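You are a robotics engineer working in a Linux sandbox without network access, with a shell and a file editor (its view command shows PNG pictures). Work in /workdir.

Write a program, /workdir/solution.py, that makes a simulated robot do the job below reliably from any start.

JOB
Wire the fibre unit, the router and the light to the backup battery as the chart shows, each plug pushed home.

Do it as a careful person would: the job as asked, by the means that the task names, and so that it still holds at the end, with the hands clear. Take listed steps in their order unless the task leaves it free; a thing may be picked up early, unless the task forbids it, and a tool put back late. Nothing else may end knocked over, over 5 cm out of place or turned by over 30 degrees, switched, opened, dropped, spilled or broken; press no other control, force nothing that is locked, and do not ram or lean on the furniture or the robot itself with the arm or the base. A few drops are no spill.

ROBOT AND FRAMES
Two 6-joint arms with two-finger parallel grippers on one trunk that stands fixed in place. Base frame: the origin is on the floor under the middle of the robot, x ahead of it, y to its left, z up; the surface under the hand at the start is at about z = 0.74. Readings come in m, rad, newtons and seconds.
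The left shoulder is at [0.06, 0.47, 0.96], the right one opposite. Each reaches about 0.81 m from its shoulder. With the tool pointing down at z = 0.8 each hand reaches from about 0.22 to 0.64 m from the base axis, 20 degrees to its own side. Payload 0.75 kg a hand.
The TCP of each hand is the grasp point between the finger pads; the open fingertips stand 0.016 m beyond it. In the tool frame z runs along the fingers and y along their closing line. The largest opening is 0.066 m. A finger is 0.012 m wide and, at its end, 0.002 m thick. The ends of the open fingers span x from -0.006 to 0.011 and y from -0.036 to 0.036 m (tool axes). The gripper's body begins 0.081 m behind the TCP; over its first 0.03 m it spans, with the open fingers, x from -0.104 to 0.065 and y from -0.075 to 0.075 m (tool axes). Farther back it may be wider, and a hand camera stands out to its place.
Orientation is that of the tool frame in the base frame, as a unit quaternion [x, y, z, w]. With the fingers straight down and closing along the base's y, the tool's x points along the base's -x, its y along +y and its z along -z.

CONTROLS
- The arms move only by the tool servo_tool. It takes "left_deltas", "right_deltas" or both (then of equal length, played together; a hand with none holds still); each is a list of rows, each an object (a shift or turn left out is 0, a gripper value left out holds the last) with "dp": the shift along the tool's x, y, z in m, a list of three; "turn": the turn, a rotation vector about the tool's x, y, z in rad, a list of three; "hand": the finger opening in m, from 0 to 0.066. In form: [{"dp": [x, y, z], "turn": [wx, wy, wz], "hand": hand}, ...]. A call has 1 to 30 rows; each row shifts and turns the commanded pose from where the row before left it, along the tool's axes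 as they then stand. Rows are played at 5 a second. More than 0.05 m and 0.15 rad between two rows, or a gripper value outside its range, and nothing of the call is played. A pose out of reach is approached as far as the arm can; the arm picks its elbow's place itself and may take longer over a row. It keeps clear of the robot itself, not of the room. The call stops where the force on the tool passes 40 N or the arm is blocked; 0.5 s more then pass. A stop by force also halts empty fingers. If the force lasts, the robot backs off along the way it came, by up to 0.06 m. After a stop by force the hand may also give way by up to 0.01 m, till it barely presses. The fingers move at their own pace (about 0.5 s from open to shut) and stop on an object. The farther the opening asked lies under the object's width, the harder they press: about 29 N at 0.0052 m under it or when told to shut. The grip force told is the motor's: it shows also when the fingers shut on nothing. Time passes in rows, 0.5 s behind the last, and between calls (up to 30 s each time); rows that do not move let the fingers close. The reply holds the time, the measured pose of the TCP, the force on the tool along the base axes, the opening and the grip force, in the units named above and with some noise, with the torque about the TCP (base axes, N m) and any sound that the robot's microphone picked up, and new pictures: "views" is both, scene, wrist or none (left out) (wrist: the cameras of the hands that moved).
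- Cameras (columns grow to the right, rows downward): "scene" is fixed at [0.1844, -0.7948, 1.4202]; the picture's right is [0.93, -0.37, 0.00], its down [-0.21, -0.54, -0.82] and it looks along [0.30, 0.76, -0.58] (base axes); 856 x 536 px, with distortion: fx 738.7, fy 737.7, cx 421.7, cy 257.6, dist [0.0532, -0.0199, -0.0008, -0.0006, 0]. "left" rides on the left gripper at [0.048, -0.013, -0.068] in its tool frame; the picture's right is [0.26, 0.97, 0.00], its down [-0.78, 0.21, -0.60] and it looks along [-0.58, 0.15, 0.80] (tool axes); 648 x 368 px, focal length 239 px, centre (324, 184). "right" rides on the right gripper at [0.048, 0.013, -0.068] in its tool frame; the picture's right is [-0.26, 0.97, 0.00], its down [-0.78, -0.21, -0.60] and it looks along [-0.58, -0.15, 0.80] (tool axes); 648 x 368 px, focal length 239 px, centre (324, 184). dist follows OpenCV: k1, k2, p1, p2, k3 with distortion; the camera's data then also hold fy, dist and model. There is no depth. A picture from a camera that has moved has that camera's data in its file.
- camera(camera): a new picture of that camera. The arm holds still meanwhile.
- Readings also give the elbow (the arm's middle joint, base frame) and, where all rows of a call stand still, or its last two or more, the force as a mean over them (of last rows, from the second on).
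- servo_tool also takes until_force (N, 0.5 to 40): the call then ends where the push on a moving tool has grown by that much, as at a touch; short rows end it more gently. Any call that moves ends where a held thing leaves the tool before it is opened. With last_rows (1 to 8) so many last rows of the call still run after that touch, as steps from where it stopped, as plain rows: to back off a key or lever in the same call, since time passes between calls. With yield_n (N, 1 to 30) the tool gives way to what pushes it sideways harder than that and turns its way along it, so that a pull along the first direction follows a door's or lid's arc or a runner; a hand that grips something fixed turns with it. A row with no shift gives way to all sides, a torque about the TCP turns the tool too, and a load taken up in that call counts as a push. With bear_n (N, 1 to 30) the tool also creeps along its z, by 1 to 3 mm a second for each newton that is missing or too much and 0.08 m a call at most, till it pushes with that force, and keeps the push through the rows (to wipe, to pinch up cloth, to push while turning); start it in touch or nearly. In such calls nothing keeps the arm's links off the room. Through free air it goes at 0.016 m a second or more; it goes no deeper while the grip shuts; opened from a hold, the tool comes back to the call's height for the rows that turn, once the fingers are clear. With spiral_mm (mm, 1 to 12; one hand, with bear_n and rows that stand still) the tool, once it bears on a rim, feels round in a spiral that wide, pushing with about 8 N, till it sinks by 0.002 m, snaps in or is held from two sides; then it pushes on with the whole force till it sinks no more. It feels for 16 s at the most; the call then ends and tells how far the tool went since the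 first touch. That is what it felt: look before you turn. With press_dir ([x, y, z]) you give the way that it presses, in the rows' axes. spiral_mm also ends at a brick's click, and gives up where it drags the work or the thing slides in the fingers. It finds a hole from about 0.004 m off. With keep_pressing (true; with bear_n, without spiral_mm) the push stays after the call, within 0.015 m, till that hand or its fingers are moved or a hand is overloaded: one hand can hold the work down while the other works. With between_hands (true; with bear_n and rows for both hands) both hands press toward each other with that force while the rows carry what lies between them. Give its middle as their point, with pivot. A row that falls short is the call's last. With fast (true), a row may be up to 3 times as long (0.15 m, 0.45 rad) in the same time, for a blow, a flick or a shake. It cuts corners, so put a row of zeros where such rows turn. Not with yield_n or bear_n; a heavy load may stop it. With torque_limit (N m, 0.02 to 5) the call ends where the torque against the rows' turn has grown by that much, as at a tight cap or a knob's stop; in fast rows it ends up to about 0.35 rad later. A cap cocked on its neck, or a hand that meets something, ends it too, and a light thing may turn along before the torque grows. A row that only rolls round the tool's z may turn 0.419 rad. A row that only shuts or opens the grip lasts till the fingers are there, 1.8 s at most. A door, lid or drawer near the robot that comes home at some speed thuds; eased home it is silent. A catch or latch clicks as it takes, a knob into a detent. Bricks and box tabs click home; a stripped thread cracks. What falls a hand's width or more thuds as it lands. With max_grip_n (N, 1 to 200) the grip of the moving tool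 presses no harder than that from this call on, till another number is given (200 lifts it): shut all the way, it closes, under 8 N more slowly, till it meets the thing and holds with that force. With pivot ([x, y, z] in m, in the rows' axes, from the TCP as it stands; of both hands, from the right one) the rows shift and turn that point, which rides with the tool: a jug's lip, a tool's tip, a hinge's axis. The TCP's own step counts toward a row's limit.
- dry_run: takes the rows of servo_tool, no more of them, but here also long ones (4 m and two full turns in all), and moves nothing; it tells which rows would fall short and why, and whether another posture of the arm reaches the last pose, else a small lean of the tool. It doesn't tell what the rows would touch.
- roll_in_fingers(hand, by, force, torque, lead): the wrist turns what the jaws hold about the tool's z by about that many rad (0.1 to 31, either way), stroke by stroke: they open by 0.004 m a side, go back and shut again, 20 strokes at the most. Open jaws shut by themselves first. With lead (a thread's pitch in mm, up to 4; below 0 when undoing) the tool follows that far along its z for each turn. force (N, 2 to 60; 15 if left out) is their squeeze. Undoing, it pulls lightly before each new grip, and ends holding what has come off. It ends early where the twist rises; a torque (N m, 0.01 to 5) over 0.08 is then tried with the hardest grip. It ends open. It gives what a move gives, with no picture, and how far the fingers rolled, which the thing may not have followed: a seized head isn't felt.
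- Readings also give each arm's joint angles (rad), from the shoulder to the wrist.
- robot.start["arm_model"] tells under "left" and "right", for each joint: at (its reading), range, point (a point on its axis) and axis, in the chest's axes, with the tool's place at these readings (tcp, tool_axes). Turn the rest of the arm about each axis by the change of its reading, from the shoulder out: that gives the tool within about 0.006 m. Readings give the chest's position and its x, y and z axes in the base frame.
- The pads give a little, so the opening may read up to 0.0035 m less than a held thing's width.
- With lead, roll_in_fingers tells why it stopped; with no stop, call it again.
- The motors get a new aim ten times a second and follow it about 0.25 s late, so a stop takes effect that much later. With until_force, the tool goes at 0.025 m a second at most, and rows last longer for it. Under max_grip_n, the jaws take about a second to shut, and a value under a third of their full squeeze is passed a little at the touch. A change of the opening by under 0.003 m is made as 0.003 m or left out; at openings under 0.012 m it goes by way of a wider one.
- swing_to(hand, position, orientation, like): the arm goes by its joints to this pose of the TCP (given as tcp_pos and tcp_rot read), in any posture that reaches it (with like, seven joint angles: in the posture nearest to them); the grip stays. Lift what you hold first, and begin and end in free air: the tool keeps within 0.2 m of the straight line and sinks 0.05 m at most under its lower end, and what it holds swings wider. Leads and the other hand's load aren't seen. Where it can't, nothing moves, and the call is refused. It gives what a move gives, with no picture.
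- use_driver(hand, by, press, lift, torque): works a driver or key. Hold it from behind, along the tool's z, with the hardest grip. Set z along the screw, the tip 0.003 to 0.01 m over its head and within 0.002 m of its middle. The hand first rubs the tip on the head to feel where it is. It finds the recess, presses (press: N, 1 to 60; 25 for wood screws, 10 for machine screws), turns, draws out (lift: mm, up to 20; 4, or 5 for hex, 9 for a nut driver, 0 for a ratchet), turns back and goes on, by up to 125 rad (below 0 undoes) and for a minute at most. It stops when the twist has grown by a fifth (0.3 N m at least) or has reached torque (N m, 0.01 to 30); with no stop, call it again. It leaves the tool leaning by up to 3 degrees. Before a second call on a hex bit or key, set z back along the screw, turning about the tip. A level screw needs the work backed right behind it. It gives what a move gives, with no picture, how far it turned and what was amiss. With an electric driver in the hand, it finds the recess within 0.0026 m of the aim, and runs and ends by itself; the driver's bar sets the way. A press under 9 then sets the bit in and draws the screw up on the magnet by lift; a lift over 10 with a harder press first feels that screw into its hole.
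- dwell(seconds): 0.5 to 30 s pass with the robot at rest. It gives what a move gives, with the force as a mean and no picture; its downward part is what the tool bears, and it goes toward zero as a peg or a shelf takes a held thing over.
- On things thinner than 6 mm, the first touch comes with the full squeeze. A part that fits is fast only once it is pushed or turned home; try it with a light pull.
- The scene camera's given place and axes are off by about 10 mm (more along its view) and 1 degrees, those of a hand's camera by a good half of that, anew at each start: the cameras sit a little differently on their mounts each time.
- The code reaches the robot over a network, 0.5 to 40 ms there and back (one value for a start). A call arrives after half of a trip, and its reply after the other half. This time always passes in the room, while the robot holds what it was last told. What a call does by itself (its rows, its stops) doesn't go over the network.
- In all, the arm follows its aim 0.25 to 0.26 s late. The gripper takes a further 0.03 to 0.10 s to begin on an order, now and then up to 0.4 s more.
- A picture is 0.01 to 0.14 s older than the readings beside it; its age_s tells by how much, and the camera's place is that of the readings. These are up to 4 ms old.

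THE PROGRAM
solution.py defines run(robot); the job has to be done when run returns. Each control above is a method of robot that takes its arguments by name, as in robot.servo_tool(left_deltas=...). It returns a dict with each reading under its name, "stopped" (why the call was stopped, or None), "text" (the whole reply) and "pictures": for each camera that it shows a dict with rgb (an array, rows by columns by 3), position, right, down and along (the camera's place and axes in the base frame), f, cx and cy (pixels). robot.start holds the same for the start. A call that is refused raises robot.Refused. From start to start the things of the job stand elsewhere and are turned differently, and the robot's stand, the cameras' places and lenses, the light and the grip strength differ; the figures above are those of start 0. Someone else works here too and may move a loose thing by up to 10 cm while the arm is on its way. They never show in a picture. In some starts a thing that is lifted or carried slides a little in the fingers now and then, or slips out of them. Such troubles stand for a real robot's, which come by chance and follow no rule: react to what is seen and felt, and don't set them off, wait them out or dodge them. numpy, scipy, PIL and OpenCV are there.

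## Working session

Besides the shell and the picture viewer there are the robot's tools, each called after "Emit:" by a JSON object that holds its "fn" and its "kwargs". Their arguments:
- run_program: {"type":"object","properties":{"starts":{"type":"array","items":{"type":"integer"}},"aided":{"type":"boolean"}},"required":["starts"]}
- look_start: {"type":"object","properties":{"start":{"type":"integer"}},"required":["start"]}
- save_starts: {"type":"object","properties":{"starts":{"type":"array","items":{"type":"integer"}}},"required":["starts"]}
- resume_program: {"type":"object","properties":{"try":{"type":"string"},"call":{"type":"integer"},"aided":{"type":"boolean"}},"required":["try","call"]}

Start 0 reads:
clock: 0.0
left_tcp_pos: [0.3455, 0.078, 0.9862]
left_tcp_rot: [0.001, 1.0, 0.005, -0.004]
left_contact_force: [-0.4, 0.1, 0.2]
left_torque: [-0.02, 0.01, -0.02]
left_grip_width: 0.0659
left_grip_force: 0.0
left_joint angles: [0.942, 0.468, 0.0, 1.154, 0.0, 1.534, 0.939]
left_elbow: [0.1712, 0.3181, 1.201]
right_tcp_pos: [0.299, -0.1903, 1.115]
right_tcp_rot: [-0.001, 1.0, -0.003, -0.002]
right_contact_force: [-0.3, -0.8, 0.6]
right_torque: [0.0, 0.02, 0.01]
right_grip_width: 0.0659
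right_grip_force: 0.1
right_joint angles: [0.864, 0.052, 0.0, 1.323, -0.002, 1.775, 0.862]
right_elbow: [0.109, -0.413, 1.2559]
chest position: [0.0, 0.0, 0.9599]
chest axes: [[1.0, 0.0, 0.0], [0.0, 1.0, 0.0], [0.0, 0.0, 1.0]]
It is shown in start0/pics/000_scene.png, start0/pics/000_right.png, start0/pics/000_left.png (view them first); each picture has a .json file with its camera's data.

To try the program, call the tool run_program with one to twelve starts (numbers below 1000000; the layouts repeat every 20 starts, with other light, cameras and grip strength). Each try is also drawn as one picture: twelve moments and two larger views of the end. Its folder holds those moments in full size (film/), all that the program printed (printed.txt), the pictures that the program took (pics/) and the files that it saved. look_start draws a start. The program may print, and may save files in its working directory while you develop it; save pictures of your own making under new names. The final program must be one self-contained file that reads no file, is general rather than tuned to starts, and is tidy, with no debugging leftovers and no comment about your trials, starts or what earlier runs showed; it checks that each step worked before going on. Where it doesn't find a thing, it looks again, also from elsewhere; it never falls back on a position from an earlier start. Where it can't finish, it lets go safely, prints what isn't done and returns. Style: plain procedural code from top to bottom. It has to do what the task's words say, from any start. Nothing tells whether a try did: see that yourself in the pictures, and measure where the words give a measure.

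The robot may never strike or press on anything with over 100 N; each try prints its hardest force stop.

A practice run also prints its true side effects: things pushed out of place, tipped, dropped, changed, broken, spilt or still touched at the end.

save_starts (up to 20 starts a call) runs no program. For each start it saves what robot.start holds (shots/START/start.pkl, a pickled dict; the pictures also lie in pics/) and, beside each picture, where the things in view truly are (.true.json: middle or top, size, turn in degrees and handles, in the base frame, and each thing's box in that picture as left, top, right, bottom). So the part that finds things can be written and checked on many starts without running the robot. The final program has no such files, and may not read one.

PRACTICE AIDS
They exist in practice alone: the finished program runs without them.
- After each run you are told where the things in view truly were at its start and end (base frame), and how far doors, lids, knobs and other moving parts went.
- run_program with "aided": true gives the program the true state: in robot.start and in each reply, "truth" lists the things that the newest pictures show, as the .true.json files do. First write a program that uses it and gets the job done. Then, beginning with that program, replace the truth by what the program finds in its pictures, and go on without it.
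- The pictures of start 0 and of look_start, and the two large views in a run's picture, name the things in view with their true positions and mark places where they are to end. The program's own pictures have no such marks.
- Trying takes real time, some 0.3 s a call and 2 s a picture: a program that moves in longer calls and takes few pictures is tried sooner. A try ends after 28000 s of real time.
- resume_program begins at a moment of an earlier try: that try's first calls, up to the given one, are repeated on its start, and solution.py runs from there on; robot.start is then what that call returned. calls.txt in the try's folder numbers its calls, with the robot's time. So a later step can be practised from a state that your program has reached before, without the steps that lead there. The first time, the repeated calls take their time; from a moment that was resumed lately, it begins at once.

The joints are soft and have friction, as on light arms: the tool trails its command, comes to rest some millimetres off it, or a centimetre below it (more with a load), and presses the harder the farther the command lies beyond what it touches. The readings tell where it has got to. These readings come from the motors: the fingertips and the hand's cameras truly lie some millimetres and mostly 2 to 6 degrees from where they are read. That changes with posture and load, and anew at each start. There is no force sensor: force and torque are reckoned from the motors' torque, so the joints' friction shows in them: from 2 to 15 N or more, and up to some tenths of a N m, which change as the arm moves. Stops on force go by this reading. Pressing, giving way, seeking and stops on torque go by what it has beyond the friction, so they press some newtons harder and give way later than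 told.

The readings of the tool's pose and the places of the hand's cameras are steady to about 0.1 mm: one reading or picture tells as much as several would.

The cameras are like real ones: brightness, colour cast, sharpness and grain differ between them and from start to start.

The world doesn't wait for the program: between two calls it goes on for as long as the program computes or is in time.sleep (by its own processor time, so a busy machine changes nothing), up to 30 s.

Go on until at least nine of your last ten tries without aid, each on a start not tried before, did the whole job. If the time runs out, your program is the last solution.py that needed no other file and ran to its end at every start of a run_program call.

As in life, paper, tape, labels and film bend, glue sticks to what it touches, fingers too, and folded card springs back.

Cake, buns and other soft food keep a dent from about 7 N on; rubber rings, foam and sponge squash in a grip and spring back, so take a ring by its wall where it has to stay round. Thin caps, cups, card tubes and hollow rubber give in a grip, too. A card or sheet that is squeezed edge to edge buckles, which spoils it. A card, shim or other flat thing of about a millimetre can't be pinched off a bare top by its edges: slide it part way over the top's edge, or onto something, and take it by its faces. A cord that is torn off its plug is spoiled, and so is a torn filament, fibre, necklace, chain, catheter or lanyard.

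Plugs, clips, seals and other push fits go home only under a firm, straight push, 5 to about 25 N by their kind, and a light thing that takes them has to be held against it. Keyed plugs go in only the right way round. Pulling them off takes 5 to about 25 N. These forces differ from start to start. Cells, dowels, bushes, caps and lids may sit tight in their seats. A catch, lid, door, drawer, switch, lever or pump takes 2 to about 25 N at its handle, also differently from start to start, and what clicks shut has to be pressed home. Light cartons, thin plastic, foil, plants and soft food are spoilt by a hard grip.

```bash
cd /workdir; ls -laR . | head -50; cat start0/pics/*.json; nproc; free -g; python3 -V; python3 -c "import cv2, scipy, numpy; print(cv2.__version__, scipy.__version__, numpy.__version__)"; pip list 2>/dev/null
```

```text
.:
total 16
drwxr-xr-x  4 agent agent 4096 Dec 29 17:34 .
drwxr-xr-x 22 root  root  4096 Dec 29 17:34 ..
drwxr-xr-x  2 agent agent 4096 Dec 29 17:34 pics
drwxr-xr-x  3 agent agent 4096 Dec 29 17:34 start0

./pics:
total 8
drwxr-xr-x 2 agent agent 4096 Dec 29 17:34 .
drwxr-xr-x 4 agent agent 4096 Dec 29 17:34 ..

./start0:
total 12
drwxr-xr-x 3 agent agent 4096 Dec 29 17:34 .
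drwxr-xr-x 4 agent agent 4096 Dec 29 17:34 ..
drwxr-xr-x 2 agent agent 4096 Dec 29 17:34 pics

./start0/pics:
total 1368
drwxr-xr-x 2 agent agent   4096 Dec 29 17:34 .
drwxr-xr-x 3 agent agent   4096 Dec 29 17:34 ..
-rw-r--r-- 1 agent agent    196 Jan  1  1970 000_left.json
-rw-r--r-- 1 agent agent 346982 Jan  1  1970 000_left.png
-rw-r--r-- 1 agent agent    199 Jan  1  1970 000_right.json
-rw-r--r-- 1 agent agent 351954 Jan  1  1970 000_right.png
-rw-r--r-- 1 agent agent    279 Jan  1  1970 000_scene.json
-rw-r--r-- 1 agent agent 676933 Jan  1  1970 000_scene.png
{"position": [0.299, 0.0655, 1.0538], "right": [-0.254, 0.9671, 0.0131], "down": [0.7801, 0.1969, 0.5938], "along": [0.5717, 0.1612, -0.8045], "f": 238.6, "cx": 324.0, "cy": 184.0, "age_s": 0.113}{"position": [0.2519, -0.1762, 1.1829], "right": [0.2548, 0.967, -0.0067], "down": [0.7774, -0.2008, 0.596], "along": [0.5749, -0.1571, -0.8029], "f": 238.6, "cx": 324.0, "cy": 184.0, "age_s": 0.113}{"position": [0.1844, -0.7948, 1.4202], "right": [0.9307, -0.3659, 0.0], "down": [-0.2109, -0.5365, -0.8171], "along": [0.2989, 0.7605, -0.5765], "f": 738.7, "cx": 421.7, "cy": 257.6, "fy": 737.7, "dist": [0.0532, -0.0199, -0.0008, -0.0006, 0], "model": "radial", "age_s": 0.102}2
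               total        used        free      shared  buff/cache   available
Mem:               3           0           3           0           0           3
Swap:              0           0           0
Python 3.13.15
4.12.0 1.16.1 2.3.5
```

View /workdir/start0/pics/000_scene.png

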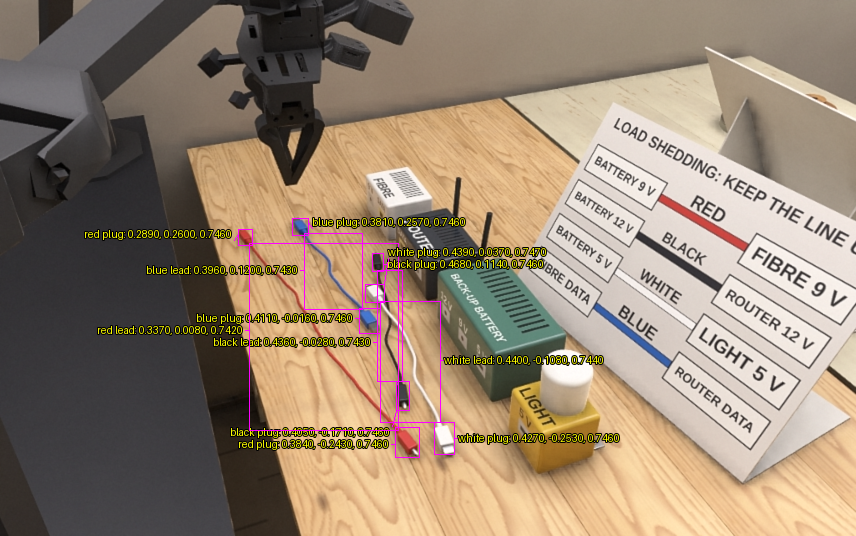

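View /workdir/start0/pics/000_left.png

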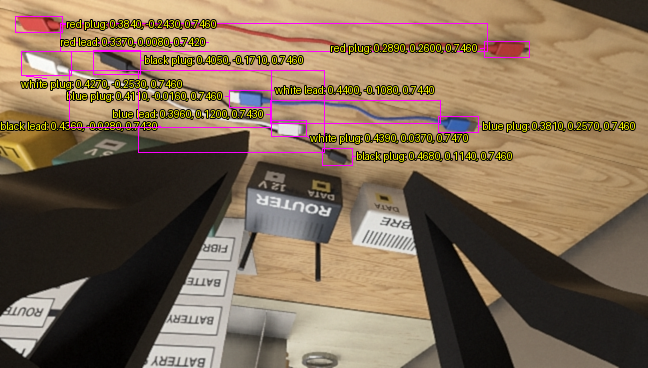

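View /workdir/start0/pics/000_right.png

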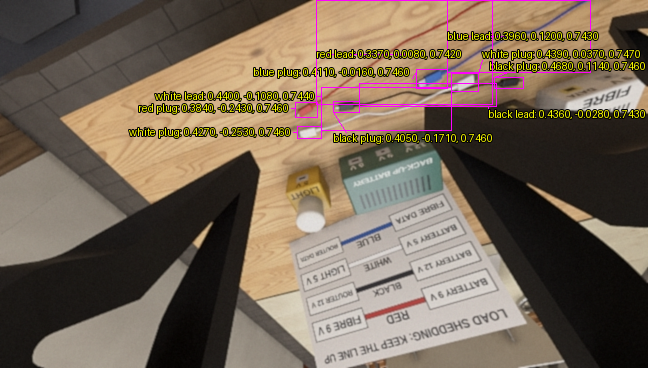

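Emit:
{"fn": "save_starts", "kwargs": {"starts": [0,1,2,3,4,5,6,7,8,9,10,11,12,13,14,15,16,17,18,19]}}

```text
shots/0: start.pkl, pics/000_scene.true.json, pics/000_right.true.json, pics/000_left.true.json
shots/1: start.pkl, pics/000_scene.true.json, pics/000_right.true.json, pics/000_left.true.json
shots/2: start.pkl, pics/000_scene.true.json, pics/000_right.true.json, pics/000_left.true.json
shots/3: start.pkl, pics/000_scene.true.json, pics/000_right.true.json, pics/000_left.true.json
shots/4: start.pkl, pics/000_scene.true.json, pics/000_right.true.json, pics/000_left.true.json
shots/5: start.pkl, pics/000_scene.true.json, pics/000_right.true.json, pics/000_left.true.json
shots/6: start.pkl, pics/000_scene.true.json, pics/000_right.true.json, pics/000_left.true.json
shots/7: start.pkl, pics/000_scene.true.json, pics/000_right.true.json, pics/000_left.true.json
shots/8: start.pkl, pics/000_scene.true.json, pics/000_right.true.json, pics/000_left.true.json
shots/9: start.pkl, pics/000_scene.true.json, pics/000_right.true.json, pics/000_left.true.json
shots/10: start.pkl, pics/000_scene.true.json, pics/000_right.true.json, pics/000_left.true.json
shots/11: start.pkl, pics/000_scene.true.json, pics/000_right.true.json, pics/000_left.true.json
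shots/12: start.pkl, pics/000_scene.true.json, pics/000_right.true.json, pics/000_left.true.json
shots/13: start.pkl, pics/000_scene.true.json, pics/000_right.true.json, pics/000_left.true.json
shots/14: start.pkl, pics/000_scene.true.json, pics/000_right.true.json, pics/000_left.true.json
shots/15: start.pkl, pics/000_scene.true.json, pics/000_right.true.json, pics/000_left.true.json
shots/16: start.pkl, pics/000_scene.true.json, pics/000_right.true.json, pics/000_left.true.json
shots/17: start.pkl, pics/000_scene.true.json, pics/000_right.true.json, pics/000_left.true.json
shots/18: start.pkl, pics/000_scene.true.json, pics/000_right.true.json, pics/000_left.true.json
shots/19: start.pkl, pics/000_scene.true.json, pics/000_right.true.json, pics/000_left.true.json
```

```bash
cd /workdir; ls -R shots/0; cat shots/0/pics/000_scene.true.json; echo; cat shots/0/pics/000_left.true.json; python3 -c "
import pickle
s=pickle.load(open('shots/0/start.pkl','rb'))
for k,v in s.items():
    if k=='pictures':
        for c,p in v.items():
            print(c,{a:(b if a!='rgb' else b.shape) for a,b in p.items()})
    else: print(k,repr(v))
"
```

```text
shots/0:
pics
start.pkl

shots/0/pics:
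000_left.json
000_left.png
000_left.true.json
000_right.json
000_right.png
000_right.true.json
000_scene.json
000_scene.png
000_scene.true.json
{"time_s": 0.0, "things": [{"name": "blue lead", "centre": [0.396, 0.12, 0.743], "corners": [[0.383, 0.234, 0.746], [0.409, 0.007, 0.746], [0.409, 0.007, 0.746], [0.383, 0.234, 0.746]], "top_z": 0.746, "box": [304, 233, 362, 309]}, {"name": "blue plug", "centre": [0.381, 0.257, 0.746], "size": [0.016, 0.013, 0.051], "yaw": 6.0, "tilt": 90, "foot_top_z": [0.74, 0.753], "box": [292, 218, 308, 235]}, {"name": "blue plug", "centre": [0.411, -0.016, 0.746], "size": [0.016, 0.013, 0.051], "yaw": -174.0, "tilt": 90, "foot_top_z": [0.74, 0.753], "box": [359, 308, 380, 333]}, {"name": "black lead", "centre": [0.436, -0.028, 0.743], "corners": [[0.41, -0.149, 0.746], [0.41, -0.149, 0.746], [0.463, 0.093, 0.746], [0.463, 0.093, 0.746]], "top_z": 0.746, "box": [377, 270, 402, 381]}, {"name": "black plug", "centre": [0.468, 0.114, 0.746], "size": [0.013, 0.013, 0.048], "yaw": -12.0, "tilt": 90, "foot_top_z": [0.74, 0.753], "box": [372, 253, 383, 271]}, {"name": "black plug", "centre": [0.405, -0.171, 0.746], "size": [0.013, 0.013, 0.048], "yaw": 168.0, "tilt": 90, "foot_top_z": [0.74, 0.753], "box": [396, 381, 409, 410]}, {"name": "red lead", "centre": [0.337, 0.008, 0.742], "corners": [[0.293, 0.238, 0.746], [0.38, -0.222, 0.746], [0.38, -0.222, 0.746], [0.293, 0.238, 0.746]], "top_z": 0.746, "box": [249, 243, 398, 430]}, {"name": "red plug", "centre": [0.289, 0.26, 0.746], "size": [0.013, 0.013, 0.048], "yaw": 11.0, "tilt": 90, "foot_top_z": [0.74, 0.753], "box": [238, 229, 252, 245]}, {"name": "red plug", "centre": [0.384, -0.243, 0.746], "size": [0.013, 0.013, 0.048], "yaw": -169.0, "tilt": 90, "foot_top_z": [0.74, 0.753], "box": [395, 427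, 419, 457]}, {"name": "white lead", "centre": [0.44, -0.108, 0.744], "corners": [[0.429, -0.231, 0.746], [0.429, -0.231, 0.746], [0.441, 0.016, 0.748], [0.441, 0.016, 0.748]], "top_z": 0.748, "box": [380, 301, 440, 422]}, {"name": "white plug", "centre": [0.439, 0.037, 0.747], "size": [0.017, 0.013, 0.047], "yaw": 6.0, "tilt": 87, "foot_top_z": [0.74, 0.755], "box": [365, 284, 384, 302]}, {"name": "white plug", "centre": [0.427, -0.253, 0.746], "size": [0.017, 0.013, 0.047], "yaw": 173.0, "tilt": 90, "foot_top_z": [0.74, 0.753], "box": [434, 422, 454, 454]}]}
{"time_s": 0.0, "things": [{"name": "blue lead", "centre": [0.396, 0.12, 0.743], "corners": [[0.383, 0.234, 0.746], [0.409, 0.007, 0.746], [0.409, 0.007, 0.746], [0.383, 0.234, 0.746]], "top_z": 0.746, "box": [270, 100, 440, 123]}, {"name": "blue plug", "centre": [0.381, 0.257, 0.746], "size": [0.016, 0.013, 0.051], "yaw": 6.0, "tilt": 90, "foot_top_z": [0.74, 0.753], "box": [438, 116, 478, 132]}, {"name": "blue plug", "centre": [0.411, -0.016, 0.746], "size": [0.016, 0.013, 0.051], "yaw": -174.0, "tilt": 90, "foot_top_z": [0.74, 0.753], "box": [229, 90, 271, 107]}, {"name": "black lead", "centre": [0.436, -0.028, 0.743], "corners": [[0.41, -0.149, 0.746], [0.41, -0.149, 0.746], [0.463, 0.093, 0.746], [0.463, 0.093, 0.746]], "top_z": 0.746, "box": [138, 70, 324, 152]}, {"name": "black plug", "centre": [0.468, 0.114, 0.746], "size": [0.013, 0.013, 0.048], "yaw": -12.0, "tilt": 90, "foot_top_z": [0.74, 0.753], "box": [322, 148, 352, 165]}, {"name": "black plug", "centre": [0.405, -0.171, 0.746], "size": [0.013, 0.013, 0.048], "yaw": 168.0, "tilt": 90, "foot_top_z": [0.74, 0.753], "box": [93, 50, 140, 74]}, {"name": "red lead", "centre": [0.337, 0.008, 0.742], "corners": [[0.293, 0.238, 0.746], [0.38, -0.222, 0.746],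 [0.38, -0.222, 0.746], [0.293, 0.238, 0.746]], "top_z": 0.746, "box": [60, 23, 487, 51]}, {"name": "red plug", "centre": [0.289, 0.26, 0.746], "size": [0.013, 0.013, 0.048], "yaw": 11.0, "tilt": 90, "foot_top_z": [0.74, 0.753], "box": [484, 41, 529, 57]}, {"name": "red plug", "centre": [0.384, -0.243, 0.746], "size": [0.013, 0.013, 0.048], "yaw": -169.0, "tilt": 90, "foot_top_z": [0.74, 0.753], "box": [15, 16, 62, 32]}, {"name": "white lead", "centre": [0.44, -0.108, 0.744], "corners": [[0.429, -0.231, 0.746], [0.429, -0.231, 0.746], [0.441, 0.016, 0.748], [0.441, 0.016, 0.748]], "top_z": 0.748, "box": [69, 70, 271, 127]}, {"name": "white plug", "centre": [0.439, 0.037, 0.747], "size": [0.017, 0.013, 0.047], "yaw": 6.0, "tilt": 87, "foot_top_z": [0.74, 0.755], "box": [271, 120, 306, 136]}, {"name": "white plug", "centre": [0.427, -0.253, 0.746], "size": [0.017, 0.013, 0.047], "yaw": 173.0, "tilt": 90, "foot_top_z": [0.74, 0.753], "box": [21, 51, 71, 75]}]}stopped None
text 'clock: 0.0\nleft_tcp_pos: [0.3455, 0.078, 0.9862]\nleft_tcp_rot: [0.001, 1.0, 0.005, -0.004]\nleft_contact_force: [-0.4, 0.1, 0.2]\nleft_torque: [-0.02, 0.01, -0.02]\nleft_grip_width: 0.0659\nleft_grip_force: 0.0\nleft_joint angles: [0.942, 0.468, 0.0, 1.154, 0.0, 1.534, 0.939]\nleft_elbow: [0.1712, 0.3181, 1.201]\nright_tcp_pos: [0.299, -0.1903, 1.115]\nright_tcp_rot: [-0.001, 1.0, -0.003, -0.002]\nright_contact_force: [-0.3, -0.8, 0.6]\nright_torque: [0.0, 0.02, 0.01]\nright_grip_width: 0.0659\nright_grip_force: 0.1\nright_joint angles: [0.864, 0.052, 0.0, 1.323, -0.002, 1.775, 0.862]\nright_elbow: [0.109, -0.413, 1.2559]\nchest position: [0.0, 0.0, 0.9599]\nchest axes: [[1.0, 0.0, 0.0], [0.0, 1.0, 0.0], [0.0, 0.0, 1.0]]'
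clock 0.0
left_tcp_pos [0.3455, 0.078, 0.9862]
left_tcp_rot [0.001, 1.0, 0.005, -0.004]
left_contact_force [-0.4, 0.1, 0.2]
left_torque [-0.02, 0.01, -0.02]
left_grip_width 0.0659
left_grip_force 0.0
left_joint angles [0.942, 0.468, 0.0, 1.154, 0.0, 1.534, 0.939]
left_elbow [0.1712, 0.3181, 1.201]
right_tcp_pos [0.299, -0.1903, 1.115]
right_tcp_rot [-0.001, 1.0, -0.003, -0.002]
right_contact_force [-0.3, -0.8, 0.6]
right_torque [0.0, 0.02, 0.01]
right_grip_width 0.0659
right_grip_force 0.1
right_joint angles [0.864, 0.052, 0.0, 1.323, -0.002, 1.775, 0.862]
right_elbow [0.109, -0.413, 1.2559]
chest position [0.0, 0.0, 0.9599]
chest axes [[1.0, 0.0, 0.0], [0.0, 1.0, 0.0], [0.0, 0.0, 1.0]]
scene {'position': array([ 0.1844, -0.7948,  1.4202]), 'right': array([ 0.9307, -0.3659,  0.    ]), 'down': array([-0.2109, -0.5365, -0.8171]), 'along': array([ 0.2989,  0.7605, -0.5765]), 'f': 738.7, 'cx': 421.7, 'cy': 257.6, 'fy': 737.7, 'dist': array([ 0.0532, -0.0199, -0.0008, -0.0006,  0.    ]), 'model': 'radial', 'age_s': 0.102, 'rgb': (536, 856, 3)}
right {'position': array([ 0.2519, -0.1762,  1.1829]), 'right': array([ 0.2548,  0.967 , -0.0067]), 'down': array([ 0.7774, -0.2008,  0.596 ]), 'along': array([ 0.5749, -0.1571, -0.8029]), 'f': 238.6, 'cx': 324.0, 'cy': 184.0, 'age_s': 0.113, 'rgb': (368, 648, 3)}
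left {'position': array([0.299 , 0.0655, 1.0538]), 'right': array([-0.254 ,  0.9671,  0.0131]), 'down': array([0.7801, 0.1969, 0.5938]), 'along': array([ 0.5717,  0.1612, -0.8045]), 'f': 238.6, 'cx': 324.0, 'cy': 184.0, 'age_s': 0.113, 'rgb': (368, 648, 3)}
arm_model {'left': {'at': [0.94161, 0.46705, 0.0, 1.15401, 0.0007, 1.53484, 0.93916], 'range': [[-3.05433, 3.05433], [-1.81514, 1.22173], [0.0, 0.0], [0.03491, 3.10669], [-3.05433, 3.05433], [-1.8326, 2.19911], [-3.05433, 3.05433]], 'point': [[0.06, 0.47, -0.0481], [0.06, 0.47, 0.0], [0.06, 0.47, 0.0], [0.1708, 0.3178, 0.2411], [0.2883, 0.1563, 0.231], [0.3471, 0.0756, 0.226], [0.3461, 0.0767, 0.1213]], 'axis': [[0.0, 0.0, -1.0], [0.8085, 0.5884, 0.0], [0.0, 0.0, 0.0], [0.8085, 0.5884, 0.0], [-0.5877, 0.8075, 0.0501], [0.8085, 0.5885, -0.0006], [0.0089, -0.0111, 0.9999]], 'slides': [False, False, False, False, False, False, False], 'tcp': [0.3454, 0.0778, 0.0263], 'tool_axes': [[-1.0, 0.0017, 0.0081], [0.0018, 0.9999, 0.0111], [-0.0081, 0.0111, -0.9999]]}, 'right': {'at': [0.86446, 0.05236, 0.0, 1.32313, -0.00105, 1.7743, 0.86219], 'range': [[-3.05433, 3.05433], [-1.81514, 1.22173], [0.0, 0.0], [0.03491, 3.10669], [-3.05433, 3.05433], [-1.8326, 2.19911], [-3.05433, 3.05433]], 'point': [[0.06, -0.47, -0.048], [0.06, -0.47, 0.0], [0.06, -0.47, 0.0], [0.1088, -0.4128, 0.2965], [0.2361, -0.2635, 0.3353], [0.2998, -0.1889, 0.3547], [0.2993, -0.1896, 0.2499]], 'axis': [[0.0, 0.0, 1.0], [-0.7608, 0.649, 0.0], [0.0, 0.0, 0.0], [-0.7608, 0.649, 0.0], [0.6367, 0.7463, 0.194], [-0.7606, 0.6492, -0.001], [-0.0045, -0.0069, -1.0]], 'slides': [False, False, False, False, False, False, False], 'tcp': [0.299, -0.1903, 0.1549], 'tool_axes': [[-1.0, -0.0014, 0.0038], [-0.0014, 1.0, -0.0069], [-0.0037, -0.0069, -1.0]]}}
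```

```bash
cd /workdir; mkdir -p tmp; cat > tmp/mont.py <<'E'
import pickle,cv2,numpy as np
for g in range(5):
    ims=[]
    for i in range(4*g,4*g+4):
        s=pickle.load(open(f'shots/{i}/start.pkl','rb'))
        im=s['pictures']['scene']['rgb'][:,:,::-1].copy()
        cv2.putText(im,str(i),(10,30),0,1,(0,255,255),2)
        ims.append(im)
    print([i.shape for i in ims])
    ims=[cv2.resize(i,(856,536)) for i in ims]
    cv2.imwrite(f'tmp/m{g}.png',np.vstack([np.hstack(ims[:2]),np.hstack(ims[2:])]))
E
python3 tmp/mont.py
```

```text
[(536, 856, 3), (536, 856, 3), (536, 856, 3), (536, 856, 3)]
[(536, 856, 3), (536, 856, 3), (536, 856, 3), (536, 856, 3)]
[(536, 856, 3), (536, 856, 3), (536, 856, 3), (536, 856, 3)]
[(536, 856, 3), (536, 856, 3), (536, 856, 3), (536, 856, 3)]
[(536, 856, 3), (536, 856, 3), (536, 856, 3), (536, 856, 3)]
```

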